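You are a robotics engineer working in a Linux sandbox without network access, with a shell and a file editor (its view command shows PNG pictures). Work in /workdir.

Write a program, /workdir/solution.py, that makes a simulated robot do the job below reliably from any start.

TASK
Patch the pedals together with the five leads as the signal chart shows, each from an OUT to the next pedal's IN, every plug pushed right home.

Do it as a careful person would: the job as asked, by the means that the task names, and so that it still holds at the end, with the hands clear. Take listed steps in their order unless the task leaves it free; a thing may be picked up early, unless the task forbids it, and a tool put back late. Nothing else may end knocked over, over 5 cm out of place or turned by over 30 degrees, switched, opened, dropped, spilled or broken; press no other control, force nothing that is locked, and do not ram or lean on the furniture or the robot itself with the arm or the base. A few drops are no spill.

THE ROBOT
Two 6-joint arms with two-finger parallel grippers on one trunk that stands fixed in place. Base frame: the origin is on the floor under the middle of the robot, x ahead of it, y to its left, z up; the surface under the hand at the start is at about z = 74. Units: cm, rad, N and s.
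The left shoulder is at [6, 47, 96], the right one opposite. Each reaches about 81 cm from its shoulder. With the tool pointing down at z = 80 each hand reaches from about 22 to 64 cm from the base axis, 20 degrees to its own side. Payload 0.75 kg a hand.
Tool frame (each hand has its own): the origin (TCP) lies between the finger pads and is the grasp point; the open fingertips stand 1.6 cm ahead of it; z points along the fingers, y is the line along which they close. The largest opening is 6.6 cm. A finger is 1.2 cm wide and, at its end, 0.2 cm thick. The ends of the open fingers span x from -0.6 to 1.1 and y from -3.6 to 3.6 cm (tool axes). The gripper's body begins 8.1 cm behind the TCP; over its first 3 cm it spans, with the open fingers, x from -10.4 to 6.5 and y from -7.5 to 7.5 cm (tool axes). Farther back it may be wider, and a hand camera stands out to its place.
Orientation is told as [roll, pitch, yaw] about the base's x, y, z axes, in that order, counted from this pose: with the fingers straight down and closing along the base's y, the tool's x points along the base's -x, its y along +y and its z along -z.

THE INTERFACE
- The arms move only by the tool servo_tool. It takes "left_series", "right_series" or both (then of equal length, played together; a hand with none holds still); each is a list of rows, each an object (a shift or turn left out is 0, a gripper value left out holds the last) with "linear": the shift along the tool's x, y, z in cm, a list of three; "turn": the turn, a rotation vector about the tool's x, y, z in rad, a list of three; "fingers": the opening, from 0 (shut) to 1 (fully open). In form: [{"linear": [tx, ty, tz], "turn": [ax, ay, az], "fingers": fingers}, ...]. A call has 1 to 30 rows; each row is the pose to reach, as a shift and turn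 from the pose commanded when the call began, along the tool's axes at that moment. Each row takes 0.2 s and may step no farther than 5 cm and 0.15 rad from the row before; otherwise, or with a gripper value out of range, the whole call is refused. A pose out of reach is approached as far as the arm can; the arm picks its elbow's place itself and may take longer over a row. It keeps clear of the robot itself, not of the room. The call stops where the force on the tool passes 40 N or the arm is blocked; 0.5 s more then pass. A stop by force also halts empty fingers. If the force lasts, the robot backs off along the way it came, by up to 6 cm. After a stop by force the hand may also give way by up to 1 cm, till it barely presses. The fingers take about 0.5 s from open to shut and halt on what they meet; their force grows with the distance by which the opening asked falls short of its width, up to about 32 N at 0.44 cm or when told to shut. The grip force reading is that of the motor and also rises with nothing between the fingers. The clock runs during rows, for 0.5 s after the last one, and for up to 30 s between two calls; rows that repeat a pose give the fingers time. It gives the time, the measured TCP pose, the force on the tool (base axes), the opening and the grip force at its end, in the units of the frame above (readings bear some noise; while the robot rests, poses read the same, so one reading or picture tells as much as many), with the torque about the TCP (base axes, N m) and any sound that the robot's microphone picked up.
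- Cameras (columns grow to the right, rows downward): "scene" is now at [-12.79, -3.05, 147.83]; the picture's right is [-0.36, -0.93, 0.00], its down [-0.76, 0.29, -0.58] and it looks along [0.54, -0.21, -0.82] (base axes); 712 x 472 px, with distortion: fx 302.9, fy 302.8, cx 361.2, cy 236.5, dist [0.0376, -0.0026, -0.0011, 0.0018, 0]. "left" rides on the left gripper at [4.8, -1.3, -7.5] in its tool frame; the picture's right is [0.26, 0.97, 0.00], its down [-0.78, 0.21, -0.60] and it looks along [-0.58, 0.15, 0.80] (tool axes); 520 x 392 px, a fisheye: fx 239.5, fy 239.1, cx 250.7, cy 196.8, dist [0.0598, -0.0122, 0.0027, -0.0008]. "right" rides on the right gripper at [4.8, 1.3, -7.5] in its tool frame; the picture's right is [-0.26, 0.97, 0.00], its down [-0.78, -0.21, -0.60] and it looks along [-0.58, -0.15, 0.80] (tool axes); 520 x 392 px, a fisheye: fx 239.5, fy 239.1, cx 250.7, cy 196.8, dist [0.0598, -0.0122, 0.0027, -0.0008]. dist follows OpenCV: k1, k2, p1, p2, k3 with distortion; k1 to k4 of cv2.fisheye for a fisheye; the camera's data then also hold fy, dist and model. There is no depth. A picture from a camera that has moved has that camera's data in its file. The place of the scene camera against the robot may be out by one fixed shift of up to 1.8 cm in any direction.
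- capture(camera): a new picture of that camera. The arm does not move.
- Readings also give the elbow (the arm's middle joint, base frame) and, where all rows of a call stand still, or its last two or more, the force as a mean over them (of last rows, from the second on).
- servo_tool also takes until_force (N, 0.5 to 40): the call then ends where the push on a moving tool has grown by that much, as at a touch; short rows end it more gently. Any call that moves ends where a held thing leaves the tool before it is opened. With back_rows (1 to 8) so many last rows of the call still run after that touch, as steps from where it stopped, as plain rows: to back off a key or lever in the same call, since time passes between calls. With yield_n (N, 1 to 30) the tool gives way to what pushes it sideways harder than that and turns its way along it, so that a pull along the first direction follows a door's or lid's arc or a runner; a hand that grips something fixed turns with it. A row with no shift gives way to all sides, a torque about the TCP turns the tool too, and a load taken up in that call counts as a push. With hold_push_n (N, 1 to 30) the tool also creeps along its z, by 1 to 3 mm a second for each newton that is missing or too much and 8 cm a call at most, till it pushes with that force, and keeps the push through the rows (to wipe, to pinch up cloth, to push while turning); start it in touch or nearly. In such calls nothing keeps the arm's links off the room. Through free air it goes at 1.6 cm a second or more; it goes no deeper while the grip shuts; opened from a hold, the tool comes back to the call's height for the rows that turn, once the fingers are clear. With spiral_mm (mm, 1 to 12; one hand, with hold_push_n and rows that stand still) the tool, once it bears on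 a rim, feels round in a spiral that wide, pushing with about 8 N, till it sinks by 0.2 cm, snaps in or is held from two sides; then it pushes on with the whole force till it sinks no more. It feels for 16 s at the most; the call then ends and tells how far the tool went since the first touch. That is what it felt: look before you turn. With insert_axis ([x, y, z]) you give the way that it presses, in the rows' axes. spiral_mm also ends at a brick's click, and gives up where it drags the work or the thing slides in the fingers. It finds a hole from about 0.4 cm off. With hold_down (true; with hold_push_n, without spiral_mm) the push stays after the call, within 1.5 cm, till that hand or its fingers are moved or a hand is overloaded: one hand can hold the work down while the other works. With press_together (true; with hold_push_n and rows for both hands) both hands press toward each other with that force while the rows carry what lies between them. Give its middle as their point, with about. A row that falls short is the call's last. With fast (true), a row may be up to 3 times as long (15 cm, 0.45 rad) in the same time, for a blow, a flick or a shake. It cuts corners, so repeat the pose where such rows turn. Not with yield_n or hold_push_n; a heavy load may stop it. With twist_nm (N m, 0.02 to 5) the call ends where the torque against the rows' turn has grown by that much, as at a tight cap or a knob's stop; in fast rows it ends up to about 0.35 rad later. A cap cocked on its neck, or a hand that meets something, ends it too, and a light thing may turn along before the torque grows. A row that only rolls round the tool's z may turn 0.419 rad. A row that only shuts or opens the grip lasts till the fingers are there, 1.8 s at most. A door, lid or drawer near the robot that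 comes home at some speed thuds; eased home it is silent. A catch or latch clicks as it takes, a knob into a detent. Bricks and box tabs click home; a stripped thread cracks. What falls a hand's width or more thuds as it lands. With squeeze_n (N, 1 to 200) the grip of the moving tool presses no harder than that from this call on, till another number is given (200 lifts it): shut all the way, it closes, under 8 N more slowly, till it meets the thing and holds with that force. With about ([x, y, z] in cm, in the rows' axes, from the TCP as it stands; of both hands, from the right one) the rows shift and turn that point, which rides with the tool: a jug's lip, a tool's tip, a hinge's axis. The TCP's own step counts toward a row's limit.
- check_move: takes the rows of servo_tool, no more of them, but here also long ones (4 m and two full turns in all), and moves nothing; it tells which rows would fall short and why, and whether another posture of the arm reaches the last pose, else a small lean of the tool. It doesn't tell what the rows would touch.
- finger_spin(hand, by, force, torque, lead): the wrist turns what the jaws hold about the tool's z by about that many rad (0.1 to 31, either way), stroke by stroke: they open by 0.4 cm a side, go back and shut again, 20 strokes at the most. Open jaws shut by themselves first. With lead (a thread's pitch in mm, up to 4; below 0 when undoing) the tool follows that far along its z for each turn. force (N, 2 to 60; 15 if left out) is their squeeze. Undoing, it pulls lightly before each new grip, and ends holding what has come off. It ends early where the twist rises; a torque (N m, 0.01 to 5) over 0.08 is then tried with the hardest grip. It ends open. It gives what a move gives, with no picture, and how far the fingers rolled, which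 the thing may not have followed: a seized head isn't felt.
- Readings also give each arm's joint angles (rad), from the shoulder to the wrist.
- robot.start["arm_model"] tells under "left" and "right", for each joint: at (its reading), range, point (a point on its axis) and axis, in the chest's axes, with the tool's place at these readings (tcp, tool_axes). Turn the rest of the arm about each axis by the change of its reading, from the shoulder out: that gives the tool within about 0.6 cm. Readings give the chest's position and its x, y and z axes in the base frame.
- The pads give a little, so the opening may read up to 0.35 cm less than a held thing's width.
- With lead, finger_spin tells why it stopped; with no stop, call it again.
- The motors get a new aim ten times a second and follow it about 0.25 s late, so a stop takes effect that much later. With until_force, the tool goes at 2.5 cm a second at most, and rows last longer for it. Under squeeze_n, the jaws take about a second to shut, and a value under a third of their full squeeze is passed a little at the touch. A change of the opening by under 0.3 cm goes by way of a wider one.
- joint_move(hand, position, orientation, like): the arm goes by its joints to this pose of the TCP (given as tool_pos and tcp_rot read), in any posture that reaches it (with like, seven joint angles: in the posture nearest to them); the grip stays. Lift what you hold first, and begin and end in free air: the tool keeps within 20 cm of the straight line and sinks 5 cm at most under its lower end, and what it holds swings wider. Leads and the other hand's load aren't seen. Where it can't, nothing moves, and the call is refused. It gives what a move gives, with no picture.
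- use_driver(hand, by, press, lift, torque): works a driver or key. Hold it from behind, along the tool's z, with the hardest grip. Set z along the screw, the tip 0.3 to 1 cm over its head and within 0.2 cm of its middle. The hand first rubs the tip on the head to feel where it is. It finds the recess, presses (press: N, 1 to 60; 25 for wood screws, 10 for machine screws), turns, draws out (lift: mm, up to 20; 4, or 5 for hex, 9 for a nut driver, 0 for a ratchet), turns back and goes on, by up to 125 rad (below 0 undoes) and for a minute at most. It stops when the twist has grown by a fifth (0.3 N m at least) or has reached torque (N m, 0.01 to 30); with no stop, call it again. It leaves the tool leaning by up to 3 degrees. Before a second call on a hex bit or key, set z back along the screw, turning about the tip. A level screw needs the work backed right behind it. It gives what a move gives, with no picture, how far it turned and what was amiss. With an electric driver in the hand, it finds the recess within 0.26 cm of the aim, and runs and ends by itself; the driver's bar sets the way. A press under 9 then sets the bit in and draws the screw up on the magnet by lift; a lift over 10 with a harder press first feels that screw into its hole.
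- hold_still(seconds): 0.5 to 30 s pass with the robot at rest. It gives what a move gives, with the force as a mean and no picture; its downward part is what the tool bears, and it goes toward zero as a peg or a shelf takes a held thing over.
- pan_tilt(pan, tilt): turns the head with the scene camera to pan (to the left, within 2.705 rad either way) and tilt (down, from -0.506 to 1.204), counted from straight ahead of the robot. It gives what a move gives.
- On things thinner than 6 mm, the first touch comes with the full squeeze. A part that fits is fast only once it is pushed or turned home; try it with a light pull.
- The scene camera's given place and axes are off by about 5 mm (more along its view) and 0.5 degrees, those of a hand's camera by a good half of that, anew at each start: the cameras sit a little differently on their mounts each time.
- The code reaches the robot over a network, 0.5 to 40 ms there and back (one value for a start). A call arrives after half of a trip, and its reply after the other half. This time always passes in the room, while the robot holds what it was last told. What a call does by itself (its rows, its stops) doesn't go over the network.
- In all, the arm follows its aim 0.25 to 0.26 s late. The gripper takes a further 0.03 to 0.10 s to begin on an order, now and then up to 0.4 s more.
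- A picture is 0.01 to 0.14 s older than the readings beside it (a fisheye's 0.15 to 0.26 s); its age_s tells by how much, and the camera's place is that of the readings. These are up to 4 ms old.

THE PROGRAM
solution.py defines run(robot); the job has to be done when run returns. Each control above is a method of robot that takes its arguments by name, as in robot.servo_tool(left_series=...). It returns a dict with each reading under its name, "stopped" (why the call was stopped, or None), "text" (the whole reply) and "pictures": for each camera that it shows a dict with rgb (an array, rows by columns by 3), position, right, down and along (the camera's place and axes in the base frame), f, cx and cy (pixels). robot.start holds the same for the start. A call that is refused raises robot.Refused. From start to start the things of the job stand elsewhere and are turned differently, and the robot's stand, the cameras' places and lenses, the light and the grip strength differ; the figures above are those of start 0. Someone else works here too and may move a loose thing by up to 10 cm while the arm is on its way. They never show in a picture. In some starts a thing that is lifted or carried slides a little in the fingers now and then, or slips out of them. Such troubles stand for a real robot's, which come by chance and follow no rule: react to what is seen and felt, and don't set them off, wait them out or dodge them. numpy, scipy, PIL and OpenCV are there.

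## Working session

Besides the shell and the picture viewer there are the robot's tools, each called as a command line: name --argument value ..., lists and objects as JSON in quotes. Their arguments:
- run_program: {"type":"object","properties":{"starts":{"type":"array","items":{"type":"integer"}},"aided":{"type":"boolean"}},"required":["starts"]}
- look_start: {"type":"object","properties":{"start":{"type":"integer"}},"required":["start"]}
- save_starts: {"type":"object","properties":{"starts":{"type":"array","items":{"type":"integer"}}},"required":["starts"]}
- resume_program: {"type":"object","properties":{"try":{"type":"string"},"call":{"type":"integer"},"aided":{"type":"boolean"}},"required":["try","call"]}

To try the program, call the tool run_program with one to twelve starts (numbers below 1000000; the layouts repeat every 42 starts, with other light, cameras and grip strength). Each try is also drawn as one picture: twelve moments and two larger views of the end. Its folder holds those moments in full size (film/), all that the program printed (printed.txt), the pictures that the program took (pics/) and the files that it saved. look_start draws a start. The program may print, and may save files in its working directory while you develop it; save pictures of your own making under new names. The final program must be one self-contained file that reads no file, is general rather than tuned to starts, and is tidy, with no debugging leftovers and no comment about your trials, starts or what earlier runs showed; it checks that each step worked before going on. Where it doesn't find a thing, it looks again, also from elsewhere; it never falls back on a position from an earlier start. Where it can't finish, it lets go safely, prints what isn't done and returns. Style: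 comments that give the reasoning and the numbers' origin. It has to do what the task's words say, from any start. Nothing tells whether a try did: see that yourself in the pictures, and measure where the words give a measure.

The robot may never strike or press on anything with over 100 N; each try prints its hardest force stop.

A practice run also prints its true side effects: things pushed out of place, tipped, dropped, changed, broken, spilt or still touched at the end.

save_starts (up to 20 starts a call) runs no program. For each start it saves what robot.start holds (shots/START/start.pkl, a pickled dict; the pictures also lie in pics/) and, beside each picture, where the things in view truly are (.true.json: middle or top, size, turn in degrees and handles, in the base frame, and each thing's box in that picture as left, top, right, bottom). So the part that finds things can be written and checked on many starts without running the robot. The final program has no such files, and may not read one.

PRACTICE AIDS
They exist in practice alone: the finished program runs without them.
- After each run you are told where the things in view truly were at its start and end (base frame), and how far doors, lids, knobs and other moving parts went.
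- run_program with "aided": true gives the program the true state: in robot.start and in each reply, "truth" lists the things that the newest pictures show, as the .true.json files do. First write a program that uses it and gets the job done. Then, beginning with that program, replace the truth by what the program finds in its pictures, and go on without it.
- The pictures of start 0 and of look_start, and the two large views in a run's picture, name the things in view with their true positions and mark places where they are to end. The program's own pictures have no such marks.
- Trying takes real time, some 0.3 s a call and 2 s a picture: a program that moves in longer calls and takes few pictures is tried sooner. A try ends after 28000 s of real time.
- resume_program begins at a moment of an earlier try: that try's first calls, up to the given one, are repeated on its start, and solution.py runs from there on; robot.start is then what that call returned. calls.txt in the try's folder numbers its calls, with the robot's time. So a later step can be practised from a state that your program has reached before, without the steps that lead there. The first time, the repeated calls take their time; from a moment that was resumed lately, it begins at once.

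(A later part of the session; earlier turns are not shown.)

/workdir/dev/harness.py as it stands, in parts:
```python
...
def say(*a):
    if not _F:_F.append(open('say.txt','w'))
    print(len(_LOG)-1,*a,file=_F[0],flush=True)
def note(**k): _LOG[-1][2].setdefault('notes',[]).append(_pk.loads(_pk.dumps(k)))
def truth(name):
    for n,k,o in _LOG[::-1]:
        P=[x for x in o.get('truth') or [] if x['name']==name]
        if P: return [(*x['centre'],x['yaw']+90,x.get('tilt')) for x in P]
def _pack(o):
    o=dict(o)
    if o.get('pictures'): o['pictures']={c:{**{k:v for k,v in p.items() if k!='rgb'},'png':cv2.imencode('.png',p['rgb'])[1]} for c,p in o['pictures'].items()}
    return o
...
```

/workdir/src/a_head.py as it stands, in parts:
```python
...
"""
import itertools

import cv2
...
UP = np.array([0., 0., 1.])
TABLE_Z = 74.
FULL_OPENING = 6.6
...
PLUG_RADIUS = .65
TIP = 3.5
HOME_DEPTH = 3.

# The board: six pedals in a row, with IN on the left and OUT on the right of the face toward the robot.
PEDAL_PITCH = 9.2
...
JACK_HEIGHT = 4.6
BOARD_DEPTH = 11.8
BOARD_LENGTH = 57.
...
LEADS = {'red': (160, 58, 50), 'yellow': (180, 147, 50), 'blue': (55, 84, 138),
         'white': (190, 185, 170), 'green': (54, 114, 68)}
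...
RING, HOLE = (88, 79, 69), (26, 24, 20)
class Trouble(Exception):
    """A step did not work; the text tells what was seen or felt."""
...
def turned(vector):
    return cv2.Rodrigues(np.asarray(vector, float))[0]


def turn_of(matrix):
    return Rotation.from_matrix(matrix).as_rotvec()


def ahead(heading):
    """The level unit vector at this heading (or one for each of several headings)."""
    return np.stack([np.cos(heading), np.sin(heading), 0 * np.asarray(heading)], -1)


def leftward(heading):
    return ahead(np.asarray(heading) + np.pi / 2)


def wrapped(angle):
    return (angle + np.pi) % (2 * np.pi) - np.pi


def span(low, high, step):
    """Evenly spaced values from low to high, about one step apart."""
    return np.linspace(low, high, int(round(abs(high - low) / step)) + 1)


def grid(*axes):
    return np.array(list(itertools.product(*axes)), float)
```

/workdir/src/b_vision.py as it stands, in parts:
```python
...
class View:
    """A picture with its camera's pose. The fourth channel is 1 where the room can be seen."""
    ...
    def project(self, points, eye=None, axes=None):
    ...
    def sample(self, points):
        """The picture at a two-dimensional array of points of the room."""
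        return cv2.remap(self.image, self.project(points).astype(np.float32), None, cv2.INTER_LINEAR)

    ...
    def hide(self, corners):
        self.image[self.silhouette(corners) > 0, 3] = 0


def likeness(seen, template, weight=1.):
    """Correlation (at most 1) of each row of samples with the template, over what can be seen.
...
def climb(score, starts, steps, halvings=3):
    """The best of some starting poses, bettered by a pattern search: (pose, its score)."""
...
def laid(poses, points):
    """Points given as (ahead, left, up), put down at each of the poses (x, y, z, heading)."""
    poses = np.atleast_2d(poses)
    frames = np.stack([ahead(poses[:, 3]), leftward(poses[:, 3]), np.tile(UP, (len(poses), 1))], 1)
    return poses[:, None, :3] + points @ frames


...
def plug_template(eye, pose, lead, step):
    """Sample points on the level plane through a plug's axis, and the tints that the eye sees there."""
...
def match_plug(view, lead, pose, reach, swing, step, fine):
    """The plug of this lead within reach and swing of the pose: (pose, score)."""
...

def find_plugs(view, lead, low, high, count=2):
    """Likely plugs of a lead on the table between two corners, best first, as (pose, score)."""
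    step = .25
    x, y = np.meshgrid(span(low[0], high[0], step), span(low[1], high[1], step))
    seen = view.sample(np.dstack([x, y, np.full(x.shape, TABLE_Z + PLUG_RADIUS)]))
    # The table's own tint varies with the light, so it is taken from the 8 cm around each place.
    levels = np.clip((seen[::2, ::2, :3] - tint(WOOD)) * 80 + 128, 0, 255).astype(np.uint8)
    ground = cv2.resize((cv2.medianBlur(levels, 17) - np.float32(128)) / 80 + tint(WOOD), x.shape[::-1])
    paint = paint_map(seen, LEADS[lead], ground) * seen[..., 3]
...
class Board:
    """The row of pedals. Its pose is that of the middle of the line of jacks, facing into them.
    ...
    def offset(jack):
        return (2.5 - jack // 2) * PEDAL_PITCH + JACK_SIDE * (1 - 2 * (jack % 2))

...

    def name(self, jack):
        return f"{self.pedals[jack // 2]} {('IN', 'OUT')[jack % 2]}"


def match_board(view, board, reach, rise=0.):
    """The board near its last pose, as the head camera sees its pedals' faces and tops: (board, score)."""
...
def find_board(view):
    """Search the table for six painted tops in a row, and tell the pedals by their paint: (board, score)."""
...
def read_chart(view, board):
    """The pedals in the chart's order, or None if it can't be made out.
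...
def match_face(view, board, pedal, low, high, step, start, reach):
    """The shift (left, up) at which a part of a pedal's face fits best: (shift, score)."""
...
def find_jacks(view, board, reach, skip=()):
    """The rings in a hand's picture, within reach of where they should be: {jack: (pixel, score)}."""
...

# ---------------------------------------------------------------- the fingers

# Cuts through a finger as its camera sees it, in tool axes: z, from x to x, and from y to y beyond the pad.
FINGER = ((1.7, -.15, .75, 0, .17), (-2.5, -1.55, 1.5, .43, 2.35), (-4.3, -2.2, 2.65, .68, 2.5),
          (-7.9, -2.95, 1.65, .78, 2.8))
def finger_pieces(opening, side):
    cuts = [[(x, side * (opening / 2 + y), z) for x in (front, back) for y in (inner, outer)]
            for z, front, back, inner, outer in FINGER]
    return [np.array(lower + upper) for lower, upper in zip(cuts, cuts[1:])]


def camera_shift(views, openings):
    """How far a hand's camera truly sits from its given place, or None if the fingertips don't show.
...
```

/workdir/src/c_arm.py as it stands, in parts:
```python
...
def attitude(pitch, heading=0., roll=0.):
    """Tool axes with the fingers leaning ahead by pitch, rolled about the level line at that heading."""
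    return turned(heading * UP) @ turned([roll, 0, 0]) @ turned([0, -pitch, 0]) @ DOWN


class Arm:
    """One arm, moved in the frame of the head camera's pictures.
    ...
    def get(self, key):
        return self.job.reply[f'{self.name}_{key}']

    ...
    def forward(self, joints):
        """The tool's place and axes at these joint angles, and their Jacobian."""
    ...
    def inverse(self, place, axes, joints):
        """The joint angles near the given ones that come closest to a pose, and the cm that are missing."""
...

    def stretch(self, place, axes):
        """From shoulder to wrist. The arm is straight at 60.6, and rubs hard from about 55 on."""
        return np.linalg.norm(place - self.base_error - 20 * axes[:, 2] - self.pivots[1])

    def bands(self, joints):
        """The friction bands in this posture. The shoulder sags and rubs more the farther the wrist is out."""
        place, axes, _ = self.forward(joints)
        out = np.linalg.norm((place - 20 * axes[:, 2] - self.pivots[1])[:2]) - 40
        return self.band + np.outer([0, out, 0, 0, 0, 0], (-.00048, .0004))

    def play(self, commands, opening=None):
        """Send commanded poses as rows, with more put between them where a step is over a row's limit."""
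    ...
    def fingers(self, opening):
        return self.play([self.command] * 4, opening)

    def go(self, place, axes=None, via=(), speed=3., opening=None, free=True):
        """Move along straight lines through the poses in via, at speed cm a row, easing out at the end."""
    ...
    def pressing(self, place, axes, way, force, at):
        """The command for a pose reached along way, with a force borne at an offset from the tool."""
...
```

```bash
cd /workdir && python3 - <<'E'
p='src/b_vision.py';s=open(p).read()
s=s.replace('''def find_plugs(''','''def match_bent(view, lead, pose, starts, steps, front=np.inf):
    """A plug off the table, near a level pose: ((ahead, left, up, swing, nod), score).

    It swings and nods about the place where it is gripped. What lies beyond front is left out.
    """
    points, template = plug_template(view.eye, pose, lead, .1)
    points, template = points[points[:, 0] < front], template[points[:, 0] < front]
    lever = (points[:, 0] - GRIP)[:, None]

    def score(changes):
        moved = points + changes[:, None, :3] + lever * np.c_[0 * changes[:, 0], changes[:, 3:]][:, None]
        return likeness(view.sample(laid(pose, moved)), template)

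    return climb(score, starts, steps)


def plug_corners(pose, front=TIP):
    """Two boxes, around a plug's barrel and around its shaft."""
    return [laid(pose, grid(ends, (-half, half), (-half, half)))[0]
            for ends, half in (((-4.5, .5), .62), ((.5, front), .33))]


def find_plugs(''')
s=s.replace('''    def name(self, jack):''','''    def plug(self, jack, depth=HOME_DEPTH):
        """The pose of a plug that is this deep in a jack."""
        return np.r_[self.jack(jack) + (depth - TIP) * ahead(self.pose[3]), self.pose[3]]

    def name(self, jack):''')
s=s.replace('''

# ---------------------------------------------------------------- the fingers
''','''

def fit_board(view, board, rings):
    """The board, slid on the table so that its jacks fall on the rings that were found."""
    def moved(change):
        return Board(board.pose + (change[0], change[1], 0, change[2]), board.pedals)

    def misses(change):
        seen = [(view.project(moved(change).jack(jack)) - pixel) / .7 for jack, (pixel, _) in rings.items()]
        return np.r_[np.ravel(seen), change / (2, 2, .02)]

    return moved(least_squares(misses, np.zeros(3), loss='soft_l1').x)


# ---------------------------------------------------------------- the fingers
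''')
open(p,'w').write(s)
p='src/a_head.py';s=open(p).read()
s=s.replace("HOME_DEPTH = 3.\n","HOME_DEPTH = 3.\nGRIP = -1.5  # on the barrel, with the fingers clear of the pedal when the plug is home\n")
s=s.replace("import itertools\n","import functools\nimport itertools\n")
open(p,'w').write(s)
p='src/c_arm.py';s=open(p).read()
s=s.rstrip()+'''

    def press(self, place, axes, way, force=0., at=np.zeros(3)):
        """Glide toward a pose along way, with so much more force than it takes to move freely."""
        (last, last_axes), (goal, goal_axes) = self.command, self.pressing(place, axes, way, force * way, at)
        turn = turn_of(goal_axes @ last_axes.T)
        return self.play([(last + (goal - last) * k, turned(turn * k) @ last_axes) for k in (.35, .7, 1, 1)])

    def relax(self):
        """Take the strain off whatever the tool touches, by commanding the middle of every band."""
        joints = self.joints()
        return self.play([self.forward(joints + self.bands(joints)[:, 0])[:2]] * 2)

    def holding(self):
        """Whether the fingers are shut on a barrel: 1.3 thick, less what the pads give."""
        return .9 < self.get('opening') < 1.38

'''
open(p,'w').write(s)
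E
cat > src/d_job.py <<'E'

# ---------------------------------------------------------------- planning

def arc(board, link):
    """Where a finished lead hangs, as (ahead, left) from the jacks: 30 cm of cable make a V 17 deep."""
    first, second = (board.offset(jack) for jack in link)
    back = span(-1, -17, 1)
    inward = np.interp(-back, (5, 9, 13, 17), (0, .08, .24, .48)) * (second - first)
    return np.r_[np.c_[back, first + inward], np.c_[back, second - inward]]


def hindrance(points, place, heading):
    """From 0 to 3: how badly cable at these points is in the way of gripping a plug there."""
    body = place[:2] + np.outer(span(-3, 3, 1), ahead(heading)[:2])
    return np.clip(3.5 - np.linalg.norm(points[:, None] - body, axis=-1).min(), 0, 3) ** 2 / 3


def plan(board, links, done, plugs):
    """Which plug of which untouched lead goes into which jack next: (lead, pose, jack).

    Finished leads hang over the table where the others lie, so all orders are weighed: a lead should not
    cover those still to come, nor should its second plug be dragged under those before it.
    """
    arcs = {link: arc(board, link) for link in links}
    lying = {lead: [(board.local(pose[:3]), pose[3] - board.pose[3]) for pose in poses]
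             for lead, poses in plugs.items()}

    @functools.cache
    def covered(link, lead, plug):
        return hindrance(arcs[link], *lying[lead][plug])

    @functools.cache
    def stranded(link, jack, side):
        # The stiff cable swings the second plug out to about 13 from the first, close to the board.
        return hindrance(arcs[link], np.array([-7.5, board.offset(jack) + 13 * side]), .9 * side)

    @functools.cache
    def best(leads, hung):
        choices = []
        for lead, link in itertools.product(leads, set(links) - hung):
            rest = best(leads - {lead}, hung | {link})[0]
            for plug, jack in itertools.product(range(len(lying[lead])), link):
                (place, heading), other = lying[lead][plug], lying[lead][plug - 1][0]
                onward = np.sign(board.offset(sum(link) - jack) - board.offset(jack))
                side = np.sign((other - place) @ leftward(heading)) or onward
                cost = .003 * (place[1] - board.offset(jack)) ** 2 + 4 * (side != onward)
                cost += sum(covered(old, lead, plug) + .4 * covered(old, lead, plug - 1)
                            + stranded(old, jack, side) for old in hung)
                choices.append((cost + rest, lead, plug, jack))
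        return min(choices, default=(0.,))

    cost, lead, plug, jack = best(frozenset(plugs), frozenset(done))
    say('plan', round(cost, 1), lead, plug, jack)  #D
    return lead, plugs[lead][plug], jack


# The platform that the arms stand on, and points on the outside of a hand (tool axes).
PLATFORM = np.array([[-30, -70, 60], [18., 70, 83]])
HAND = np.vstack([grid((-10.4, -3, 6.5), (-2.5, 2.5), (-8.1, -11)), grid((-3, 3), (-7.5, -4, 4, 7.5), (-8.1, -11))]
                 + [(piece[:4] + share * (piece[4:] - piece[:4]))
                    for side in (1, -1) for piece in finger_pieces(2.8, side) for share in (0, .25, .5, .75)])


def clearance(points, low, high):
    """The least distance of the points from a box, negative inside."""
    outside = np.maximum(low - points, points - high)
    return np.min(np.linalg.norm(np.maximum(outside, 0), axis=1) + np.minimum(outside.max(1), 0))


def grip_place(pose, axes, opening=0.):
    """Where the tool stands with its lowest fingertip on the table and its pads on a plug's barrel."""
    tips = grid((-.15, 1.05), (-opening / 2, opening / 2), [1.6]) @ axes.T
    height = pose[2] - PLUG_RADIUS - tips[:, 2].min()
    # The pads meet the barrel at the height of its axis, 0.45 to the camera's side of the tool's z.
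    pad = axes @ (.45, 0, 0) + axes[:, 2] * (pose[2] - height - .45 * axes[2, 0]) / axes[2, 2]
    return pose[:3] + GRIP * ahead(pose[3]) - pad


# ---------------------------------------------------------------- the job

class Grip:
    """A plug in a hand: its middle and its axis in tool axes, and the tool's pitch against that axis."""

    def __init__(self, arm, lead, pose, pitch):
        place, axes = arm.pose()
        self.arm, self.lead, self.pitch = arm, lead, pitch
        self.middle, self.axis = (pose[:3] - place) @ axes, ahead(pose[3]) @ axes

    @property
    def tip(self):
        return self.middle + TIP * self.axis

    def pose(self):
        place, axes = self.arm.pose()
        axis = axes @ self.axis
        return np.r_[place + axes @ self.middle, np.arctan2(axis[1], axis[0])]

    def tool_for(self, tip, heading, roll):
        """The tool's pose that puts the plug level, at this heading, with its tip there."""
        axes = attitude(self.pitch, heading, roll)
        axes = turned(np.cross(axes @ self.axis, ahead(heading))) @ axes
        return tip - axes @ self.tip, axes


class Job:
    def __init__(self, robot):
        self.robot, self.reply = robot, robot.start
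        self.arms = [Arm(self, 'left'), Arm(self, 'right')]
        self.head_error = 0.
        self.board, self.links = None, []
        self.seated = {}  # jack: the lead whose plug was seen home in it

    def call(self, name, **arguments):
        reply = getattr(self.robot, name)(**arguments)
        if 'left_tool_pos' in reply:
            self.reply = reply
        return reply

    def look(self, arm, tag=''):
        view = arm.view(self.call('capture', camera=arm.name)['pictures'][arm.name])
        note(tag=tag, eye=view.eye, axes=view.axes, board=self.board.pose, pose=arm.pose(), mask=np.packbits(view.image[..., 3] > 0))  #D
        return view

    def overview(self):
        view = View(self.call('capture', camera='scene')['pictures']['scene'])
        view.eye[2] -= self.head_error
        note(tag='scene', eye=view.eye, axes=view.axes)  #D
        return view

    def park(self, arm):
        """Straight up out of the cables, then aside, out of the head camera's view."""
        place, axes = arm.pose()
        goal = np.array([33., 44 * arm.side, 100])
        if np.linalg.norm(place - goal) > 4:
            arm.go(goal, attitude(0), via=[(np.r_[place[:2], max(place[2], 90)], axes)], speed=4.5)

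    # ------------------------------------------------------------ getting ready

    def read_room(self):
        for pan, tilt in ((0, .9), (.15, .75), (-.15, .75), (0, 1.05)):
            self.call('pan_tilt', pan=pan, tilt=tilt)
            view = self.overview()
            board, score = find_board(view)
            chain = read_chart(view, board) if score > .5 else None
            if chain:
                # The pedals' known spacing gives the head camera's true height over the table.
                self.head_error = board.pose[2] - TABLE_Z - JACK_HEIGHT
                board.pose[2] -= self.head_error
                order = [board.pedals.index(name) for name in chain]
                self.board, self.links = board, [(2 * a + 1, 2 * b) for a, b in zip(order, order[1:])]
                return
        raise Trouble('the pedals and their chart could not be made out')

    def viewpoint(self, arm, back, left, up, pitch_deg, swing_deg=0, roll_deg=0):
        place = laid(self.board.pose, np.array([[-back, left, up]]))[0, 0]
        pitch, swing, roll = np.radians([pitch_deg, swing_deg * arm.side, roll_deg * arm.side])
        return place, attitude(pitch, self.board.pose[3] + swing, roll)

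    def calibrate(self, arm):
        """Find the camera against the fingers, then the arm against the jacks from three sides."""
        for pitch in (0, .3, -.25):
            if pitch:
                arm.go(arm.pose()[0], attitude(pitch))
            views, openings = [], []
            for opening in (1.2, FULL_OPENING):
                arm.fingers(opening)
                views.append(View(self.call('capture', camera=arm.name)['pictures'][arm.name]))
                views[-1].eye, views[-1].axes = arm.mount
                openings.append(arm.get('opening'))
            shift = camera_shift(views, openings)
            if shift is not None:
                arm.camera_shift = shift
                break
        sightings = []
        for back, left, *rest in ((8, 16, 10, 35), (13, 2, 12, 35, -10, -15), (8, 10.5, 4.5, 20, 0, -10)):
            arm.go(*self.viewpoint(arm, back, left * arm.side, *rest), speed=4)
            view = self.look(arm, 'cal')
            rings = find_jacks(view, self.board, 2.5 if sightings else 6)
            if len(rings) < 2:
                break
            sightings.append((view, np.array([self.board.jack(jack) for jack in rings]),
                              np.array([pixel for pixel, _ in rings.values()])))
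            miss = arm.calibrate(sightings)
        self.park(arm)
        if len(sightings) < 3 or miss > 1.5:
            raise Trouble(f'the {arm.name} hand did not see the jacks where the head did')
        say('calibrated', arm.name, np.degrees(arm.joint_error), arm.base_error, arm.camera_shift, miss)  #D

    # ------------------------------------------------------------ finding things

    def survey(self):
        """With the arms aside, find the board again and the plugs that lie loose: {lead: poses}."""
        for arm in self.arms:
            self.park(arm)
        view = self.overview()
        board, score = match_board(view, self.board, 1.5)
        if score < .65:
            board, score = max((board, score), match_board(view, self.board, 12), key=lambda match: match[1])
        if score < .5:
            raise Trouble('the board is not to be seen')
        self.board = board
        view.hide(board.corners(.3))
        view.hide(grid((0, PLATFORM[1, 0]), (-70, 70), [PLATFORM[1, 2]]))
        for jack in self.seated:
            view.hide(plug_corners(board.plug(jack))[0])
        wanted = {lead: 2 - list(self.seated.values()).count(lead) for lead in LEADS}
        low, high = (17, board.pose[1] - 58), (board.pose[0] + BOARD_DEPTH + 2, board.pose[1] + 58)
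        found = [(score, lead, pose) for lead in LEADS if wanted[lead]
                 for pose, score in find_plugs(view, lead, low, high)]
        plugs, taken = {}, []
        for score, lead, pose in sorted(found, key=lambda match: -match[0]):
            barrel = pose[:3] - 1.8 * ahead(pose[3])
            if score > .55 and wanted[lead] and all(np.linalg.norm(barrel - other) > 1.3 for other in taken):
                plugs.setdefault(lead, []).append(pose)
                wanted[lead] -= 1
                say('  seen', lead, pose, round(score, 2))  #D
            taken.append(barrel)
        say('board', board.pose, truth('pedalboard'))  #D
        return plugs

    def sight_board(self, view, reach, least=1):
        """Put the board where this hand's picture shows its free jacks; returns the rings found."""
        for jack in self.seated:
            view.hide(plug_corners(self.board.plug(jack))[0])
        rings = find_jacks(view, self.board, reach, skip=self.seated)
        if len(rings) >= least:
            before = self.board  #D
            self.board = fit_board(view, self.board, rings)
            say('  rings', {k: round(q, 2) for k, (p, q) in rings.items()}, 'moved', self.board.pose - before.pose)  #D
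        return rings

    # ------------------------------------------------------------ one plug

    def crowding(self, place, axes, but=None):
        """A cost for the hand coming near the platform, the board or a seated plug."""
        points = place + HAND @ axes.T
        local, half = self.board.local(points), BOARD_LENGTH / 2
        gaps = [clearance(points, *PLATFORM) - .7,
                clearance(local, (-.3, -half, -5), (BOARD_DEPTH, half, 3.2)),
                clearance(local, (1.2, -half, -5), (BOARD_DEPTH, half, 4.5))]
        gaps += [clearance(local - (0, self.board.offset(jack), 0), (-4.5, -.65, -.65), (0, .65, .65))
                 for jack in self.seated if jack != but]
        return 8 * np.sum(np.maximum(.7 - np.array(gaps), 0) ** 2)

    def choose(self, pose, jack):
        """The arm and its leans (pitch, roll at the plug, roll at the jack) that suit both ends best."""
        choices = []
        for arm, pitch in itertools.product(self.arms, np.radians((-10, -3, 4, 11, 18, 25, 30))):
            def at_plug(roll):
                axes = attitude(pitch, pose[3], roll)
                place = grip_place(pose, axes)
                return arm.strain(place, axes, 53) + self.crowding(place, axes) + 60 * roll ** 2, roll

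            def at_jack(roll):
                axes = attitude(pitch, self.board.pose[3], roll)
                place = grip_place(self.board.plug(jack), axes)
                return arm.strain(place, axes, 50) + 10 * roll ** 2, roll

            first = min(map(at_plug, (0, .15, -.15)))
            second = min(map(at_jack, -arm.side * np.radians((0, 10, 20, 30))))
            cost = first[0] + second[0] + 25 * (pitch - .3) ** 2
            choices.append((cost, arm, pitch, first[1], second[1]))
        say('choose', [(round(c[0], 1), c[1].name, np.degrees(c[2:]).round()) for c in sorted(choices, key=lambda c: c[0])[:1]])  #D
        return min(choices, key=lambda choice: choice[0])

    def pick(self, arm, lead, pose, pitch, roll):
        """Grip a plug that lies on the table."""
        def over(height):
            axes = attitude(pitch, pose[3], roll)
            return grip_place(pose, axes, 3) + height * UP, axes

        place, axes = over(7.5)
        arm.go(place, axes, via=[(np.r_[place[:2], 90], axes)], speed=4, opening=3)
        pose, score = match_plug(self.look(arm, 'hover ' + lead), lead, pose, 2.4, .3, .3, .12)
        say('  hover', pose, round(score, 2))  #D
        if score < .55:
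            raise Trouble(f'the {lead} plug is no longer where it was')
        # Shut fingers slip past any cable that hangs over the plug, and push it aside as they open.
        arm.play([arm.command] * 3, .1)
        place, axes = over(1.6)
        arm.go(place, axes, via=[over(6)], speed=2)
        arm.fingers(3)
        view = self.look(arm, 'low ' + lead)
        pose, score = match_plug(view, lead, pose, .8, .15, .25, .1)
        say('  low', pose, round(score, 2), 'z', match_bent(view, lead, pose, np.zeros(5), (.1, .05, .2, 0, 0)), truth(lead + ' plug'))  #D
        if score < .5:
            raise Trouble(f'the {lead} plug moved as the fingers came near')
        arm.go(*over(.5), via=[over(1.3)], speed=.8)
        for height in span(.1, -.8, .3):
            place, axes = over(height)
            arm.go(place, axes, speed=.4, free=False)
            if arm.pose()[0][2] > place[2] + .17:
                break
        arm.relax()
        touch = arm.pose()[0][2] - over(0)[0][2]  #D
        arm.fingers(0)
        if not arm.holding():
            raise Trouble(f"the fingers shut to {arm.get('opening')} on the {lead} plug")
        # The pads have squared the plug; the picture tells where along it they hold.
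        place, axes = arm.pose()
        axis = np.cross(axes[:, 1], UP)
        pose[3] = np.arctan2(axis[1], axis[0])
        pose[:3] -= leftward(pose[3]) * ((pose[:3] - place) @ axes[:, 1]) / (leftward(pose[3]) @ axes[:, 1])
        view = self.look(arm, 'held ' + lead)
        change, score = match_bent(view, lead, pose, grid(span(-.8, .8, .2), [0], [0], [0], [0]), (.1, .06, 0, .015, 0))
        say('  held', 'touch %.2f %.2f' % (touch, place[2] - over(0)[0][2]), arm.get('opening'), change, round(score, 2), 'nod', match_bent(view, lead, pose, change, (.1, .06, 0, .015, .03)), truth(lead + ' plug'))  #D
        if score < .45:
            raise Trouble(f'what the fingers hold does not look like the {lead} plug')
        pose[:3] += change[0] * ahead(pose[3]) + change[1] * leftward(pose[3])
        grip = Grip(arm, lead, pose, pitch)
        note(grip=(grip.middle, grip.axis), lead=lead)  #D
        return grip

    def carry(self, grip, *move, **options):
        reply = grip.arm.go(*move, **options)
        if not grip.arm.holding() or grip.arm.get('finger_force') < 5:
            raise Trouble(f'the {grip.lead} plug slipped out of the fingers')
        if reply['stopped']:
            raise Trouble(f"carrying the {grip.lead} plug was stopped: {reply['stopped']}")

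    def look_past(self, grip, tag):
        """A picture by the hand that holds a plug, with that plug masked, and how it sits in the fingers."""
        view, pose = self.look(grip.arm, tag + ' ' + grip.lead), grip.pose()
        change, score = match_bent(view, grip.lead, pose, grid(span(-.8, .8, .2), [0], [0], [0], [0]), (.1, .06, 0, .015, .03))
        say('  in hand', change, round(score, 2))  #D
        for corners in plug_corners(pose):
            view.hide(corners)
        return view

    def line_up(self, grip, jack, roll):
        """Carry a plug to its jack, and find the jack from above and again from close by."""
        arm = grip.arm

        def at(gap, left=0., up=0.):
            tip = self.board.plug(jack, TIP - gap)[:3] + left * leftward(self.board.pose[3]) + up * UP
            return grip.tool_for(tip, self.board.pose[3], roll)

        # Lined up, the ring is half behind a finger; it shows between the two from a little aside.
        aside = .8 * (arm.mount[0] + arm.camera_shift)[1]
        place, axes = arm.pose()
        high = at(4, aside, 4.5)
        via = [(np.r_[place[:2], high[0][2]], axes)]
        beyond = self.board.local(place)[0] + 8
        if beyond > 0:
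            via.append((via[0][0] - beyond * ahead(self.board.pose[3]), axes))
        self.carry(grip, *high, via=via, speed=2)
        if not self.sight_board(self.look_past(grip, 'high'), 2.5):
            raise Trouble('the jacks are no longer where they were')
        self.carry(grip, *at(3.5, aside), via=[at(4.5, aside, 3), at(4.5, aside)], speed=1.2)
        if jack not in self.sight_board(self.look_past(grip, 'stage'), .8):
            say('  TARGET RING NOT SEEN')  #D
        self.carry(grip, *at(2), speed=.6)
        self.carry(grip, *at(1.1), speed=.6)
        self.carry(grip, *at(.5), speed=.6)
        view = self.look_past(grip, 'gap')
        middle = self.board.offset(jack) - (2.5 - jack // 2) * PEDAL_PITCH
        say('  face', match_face(view, self.board, jack // 2, (middle - 1.5, -1.1), (middle + 1.5, 2.7), .1, np.zeros(2), .5), 'miss', self.board.local(grip.pose()[:3] + TIP * ahead(grip.pose()[3])) - (0, self.board.offset(jack), 0), 'TRUE', true_miss(grip.lead, self.board.offset(jack)))  #D

    def push(self, grip, jack, roll):
        """Push along the jack's axis, harder by steps while the plug stalls; returns the depth reached."""
        arm, way = grip.arm, ahead(self.board.pose[3])
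        mouth = self.board.jack(jack)

        def depth_now():
            return (grip.pose()[:3] - mouth) @ way + TIP

        force, depth = 0., depth_now()
        for _ in range(25):
            step = .4 if depth < .6 or force else .6
            place, axes = grip.tool_for(mouth + (depth + step) * way, self.board.pose[3], roll)
            reply = arm.press(place, axes, way, force, axes @ grip.tip)
            gain, depth = depth_now() - depth, depth_now()
            say('  push %.0f depth %.2f' % (force, depth), 'off', self.board.local(arm.pose()[0] - place + self.board.pose[:3])[1:], 'rot', np.degrees(turn_of(arm.pose()[1] @ axes.T)).round(1), np.round(arm.get('force')), 'TRUE', true_miss(grip.lead, self.board.offset(jack)))  #D
            if 'snap' in reply['text'] or reply['stopped'] or depth > HOME_DEPTH + .6 or not arm.holding():
                break
            if gain < .15:
                if force >= (4 if depth < 1 else 18):
                    break
                force += 2
        arm.relax()
        return depth

    def depth_of(self, view, lead, jack):
        """How deep a plug sits in its jack, or None if it is not seen there."""
        change, score = match_bent(view, lead, self.board.plug(jack), grid(span(-2.6, .4, .2), [0], [0], [0], [0]),
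                                   (.1, .05, 0, .02, 0), front=.1)
        say('  seat', change, round(score, 2), 'TRUE', true_miss(lead, self.board.offset(jack)))  #D
        return HOME_DEPTH + change[0] if score > .5 and abs(change[1]) < .5 else None

    def let_go(self, arm, lead, jack):
        """Open, rise clear, and look how deep the plug sits."""
        arm.fingers(2.6)
        place, axes = arm.pose()
        arm.go(place + 7 * UP - 1.5 * ahead(self.board.pose[3]), axes, via=[(place + 3 * UP, axes)], speed=1.5)
        view = self.look(arm, 'seat ' + lead)
        rings = find_jacks(view, self.board, 2, skip={jack, *self.seated})
        if rings:
            self.board = fit_board(view, self.board, rings)
        say('  rings', list(rings))  #D
        return self.depth_of(view, lead, jack)

    def put_down(self, grip, roll):
        """Back off from the board and lay the plug on the table."""
        arm, way = grip.arm, ahead(self.board.pose[3])
        place, axes = arm.pose()
        back = place - way * max(0, self.board.local(place)[0] + 11)
        pose = np.r_[(back + axes @ grip.middle)[:2], TABLE_Z + PLUG_RADIUS + .25, grip.pose()[3]]
        arm.go(*grip.tool_for(pose[:3] + TIP * ahead(pose[3]), pose[3], 0), via=[(back, axes)], speed=1.2, free=False)
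        arm.fingers(2.6)

    def plug_in(self, lead, pose, jack):
        _, arm, pitch, first_roll, roll = self.choose(pose, jack)
        try:
            grip = self.pick(arm, lead, pose, pitch, first_roll)
            self.line_up(grip, jack, roll)
            if self.push(grip, jack, roll) < 1:
                self.look_past(grip, 'rim')
                raise Trouble(f'the {lead} plug met the rim of {self.board.name(jack)}')
        except Trouble:
            if arm.holding() and arm.pose()[0][2] > 77.5:
                self.put_down(grip, roll)
            else:
                arm.fingers(2.6)
            raise
        depth = self.let_go(arm, lead, jack)
        say('RESULT', lead, jack, depth)  #D
        self.seated[jack] = lead

    def step(self):
        plugs = self.survey()
        for link in self.links:
            for jack, other in (link, link[::-1]):
                if jack not in self.seated and other in self.seated:
                    lead = self.seated[other]
                    if lead not in plugs:
                        raise Trouble(f'the second {lead} plug is not to be seen')
                    return self.plug_in(lead, plugs[lead][0], jack)
        if not plugs:
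            raise Trouble('no loose plug is to be seen')
        done = [link for link in self.links if link[0] in self.seated]
        self.plug_in(*plan(self.board, self.links, done, plugs))

    def work(self):
        for arm in self.arms:
            self.park(arm)
        self.read_room()
        for arm in self.arms:
            self.calibrate(arm)
        troubles = []
        while len(self.seated) < 10 and len(troubles) < 5:
            try:
                self.step()
            except Trouble as trouble:
                troubles.append(trouble)
                say('TROUBLE', trouble)  #D
        self.survey()
        print(len(self.seated), 'seated;', len(troubles), 'troubles')


def run(robot):
    Job(robot).work()
E
python3 - <<'E'
p='/workdir/src/c_arm.py';s=open(p).read()
a=s.index("    def stretch(self");b=s.index("    def bands(")
s=s[:a]+'''    def strain(self, place, axes, easy):
        """A cost for a pose: the arm rubs hard as it nears straight (60.6 from shoulder to wrist), and its
        wrist turns wildly as the tool lines up with the forearm."""
        stretch = np.linalg.norm(place - self.base_error - 20 * axes[:, 2] - self.pivots[1])
        if stretch > 59.5:
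            return 100 + stretch
        joints, missing = self.inverse(place - self.base_error, axes, self.zero)
        return .1 * max(stretch - easy, 0) ** 2 + 100 * max(.4 - joints[4], 0) ** 2 + 100 * (missing > .1)

'''+s[b:]
open(p,'w').write(s)
p='/workdir/dev/harness.py';s=open(p).read()
s=s.replace("def _pack(o):",'''def true_miss(lead,y):
    B=truth('pedalboard')[0];a=np.radians(B[3]);J=np.r_[B[:2],78.6]-6*ahead(a)+y*leftward(a)
    P=min(truth(lead+' plug') or [(0,0,0,0,0)],key=lambda x:np.linalg.norm(x[:3]-J+2*ahead(a)));h=wrapped(2*(np.radians(P[3])-a))/2
    tip=P[:3]+3.5*ahead(a+h)+3.5*UP*np.radians(P[4]-90)*TS;d=tip-J
    return 'd %.2f l %.2f v %.2f yaw %.0f tilt %d'%(d@ahead(a),d@leftward(a),d[2],np.degrees(h),P[4])
TS=-1
def _pack(o):''')
open(p,'w').write(s)
E
echo 'cd /workdir; cat src/*.py dev/harness.py > solution.py; python3 -c "import ast;ast.parse(open(\"solution.py\").read())"' > dev/build.sh; sh dev/build.sh; grep -h -A1 POKE runs/013_start0/say.txt | grep POKE | head -12
```

```text
POKE [0.  0.2 0. ] before [-0.4   0.34  0.  ] after [ 0.   0.5 -0.2] 0.0 90 [-16.0, -12.6, 3.9]
POKE [-0.  -0.2 -0. ] before [-0.6 -0.1 -0.3] after [0.6 0.  0. ] 0.0 90 [-10.4, -12.8, 1.2]
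POKE [0.  0.  0.2] before [-0.5  0.  -0.1] after [0.1 0.1 0.2] 0.0 90 [-17.5, -15.2, 0.7]
POKE [-0.  -0.  -0.2] before [-0.4  0.1 -0.2] after [0.5 0.  0. ] 0.0 91 [-11.7, -12.9, 1.4]
POKE [0.   0.35 0.  ] before [-0.5  0.5 -0.1] after [0.  0.7 0.3] 0.0 90 [-19.5, -13.8, 4.3]
POKE [-0.   -0.35 -0.  ] before [-0.5 -0.3 -0.2] after [ 0.1 -0.1  0.2] 0.0 90 [-14.8, -11.2, -1.1]
POKE [0.   0.   0.35] before [-0.4  0.1  0.4] after [0.  0.3 0.7] 0.0 90 [-18.8, -14.1, 3.7]
POKE [-0.   -0.   -0.35] before [-0.3  0.3  0.5] after [ 0.   0.4 -0.4] 0.0 90 [-19.1, -12.4, 6.7]
POKE [0.  0.5 0. ] before [-0.6  0.5 -0.4] after [0.  0.7 0. ] 0.0 90 [-18.3, -16.3, 3.8]
POKE [-0.  -0.5 -0. ] before [-0.6 -0.5 -0.4] after [ 0.  -0.3  0.1] 0.0 90 [-17.8, -11.9, 1.5]
POKE [0.  0.  0.5] before [-0.5  0.1  0.4] after [0.  0.3 0.8] 0.0 90 [-18.4, -12.6, 1.5]
POKE [-0.  -0.  -0.5] before [-0.2  0.4  0.5] after [ 0.3  0.1 -0.4] 0.0 95 [-14.4, -14.1, 5.4]
```

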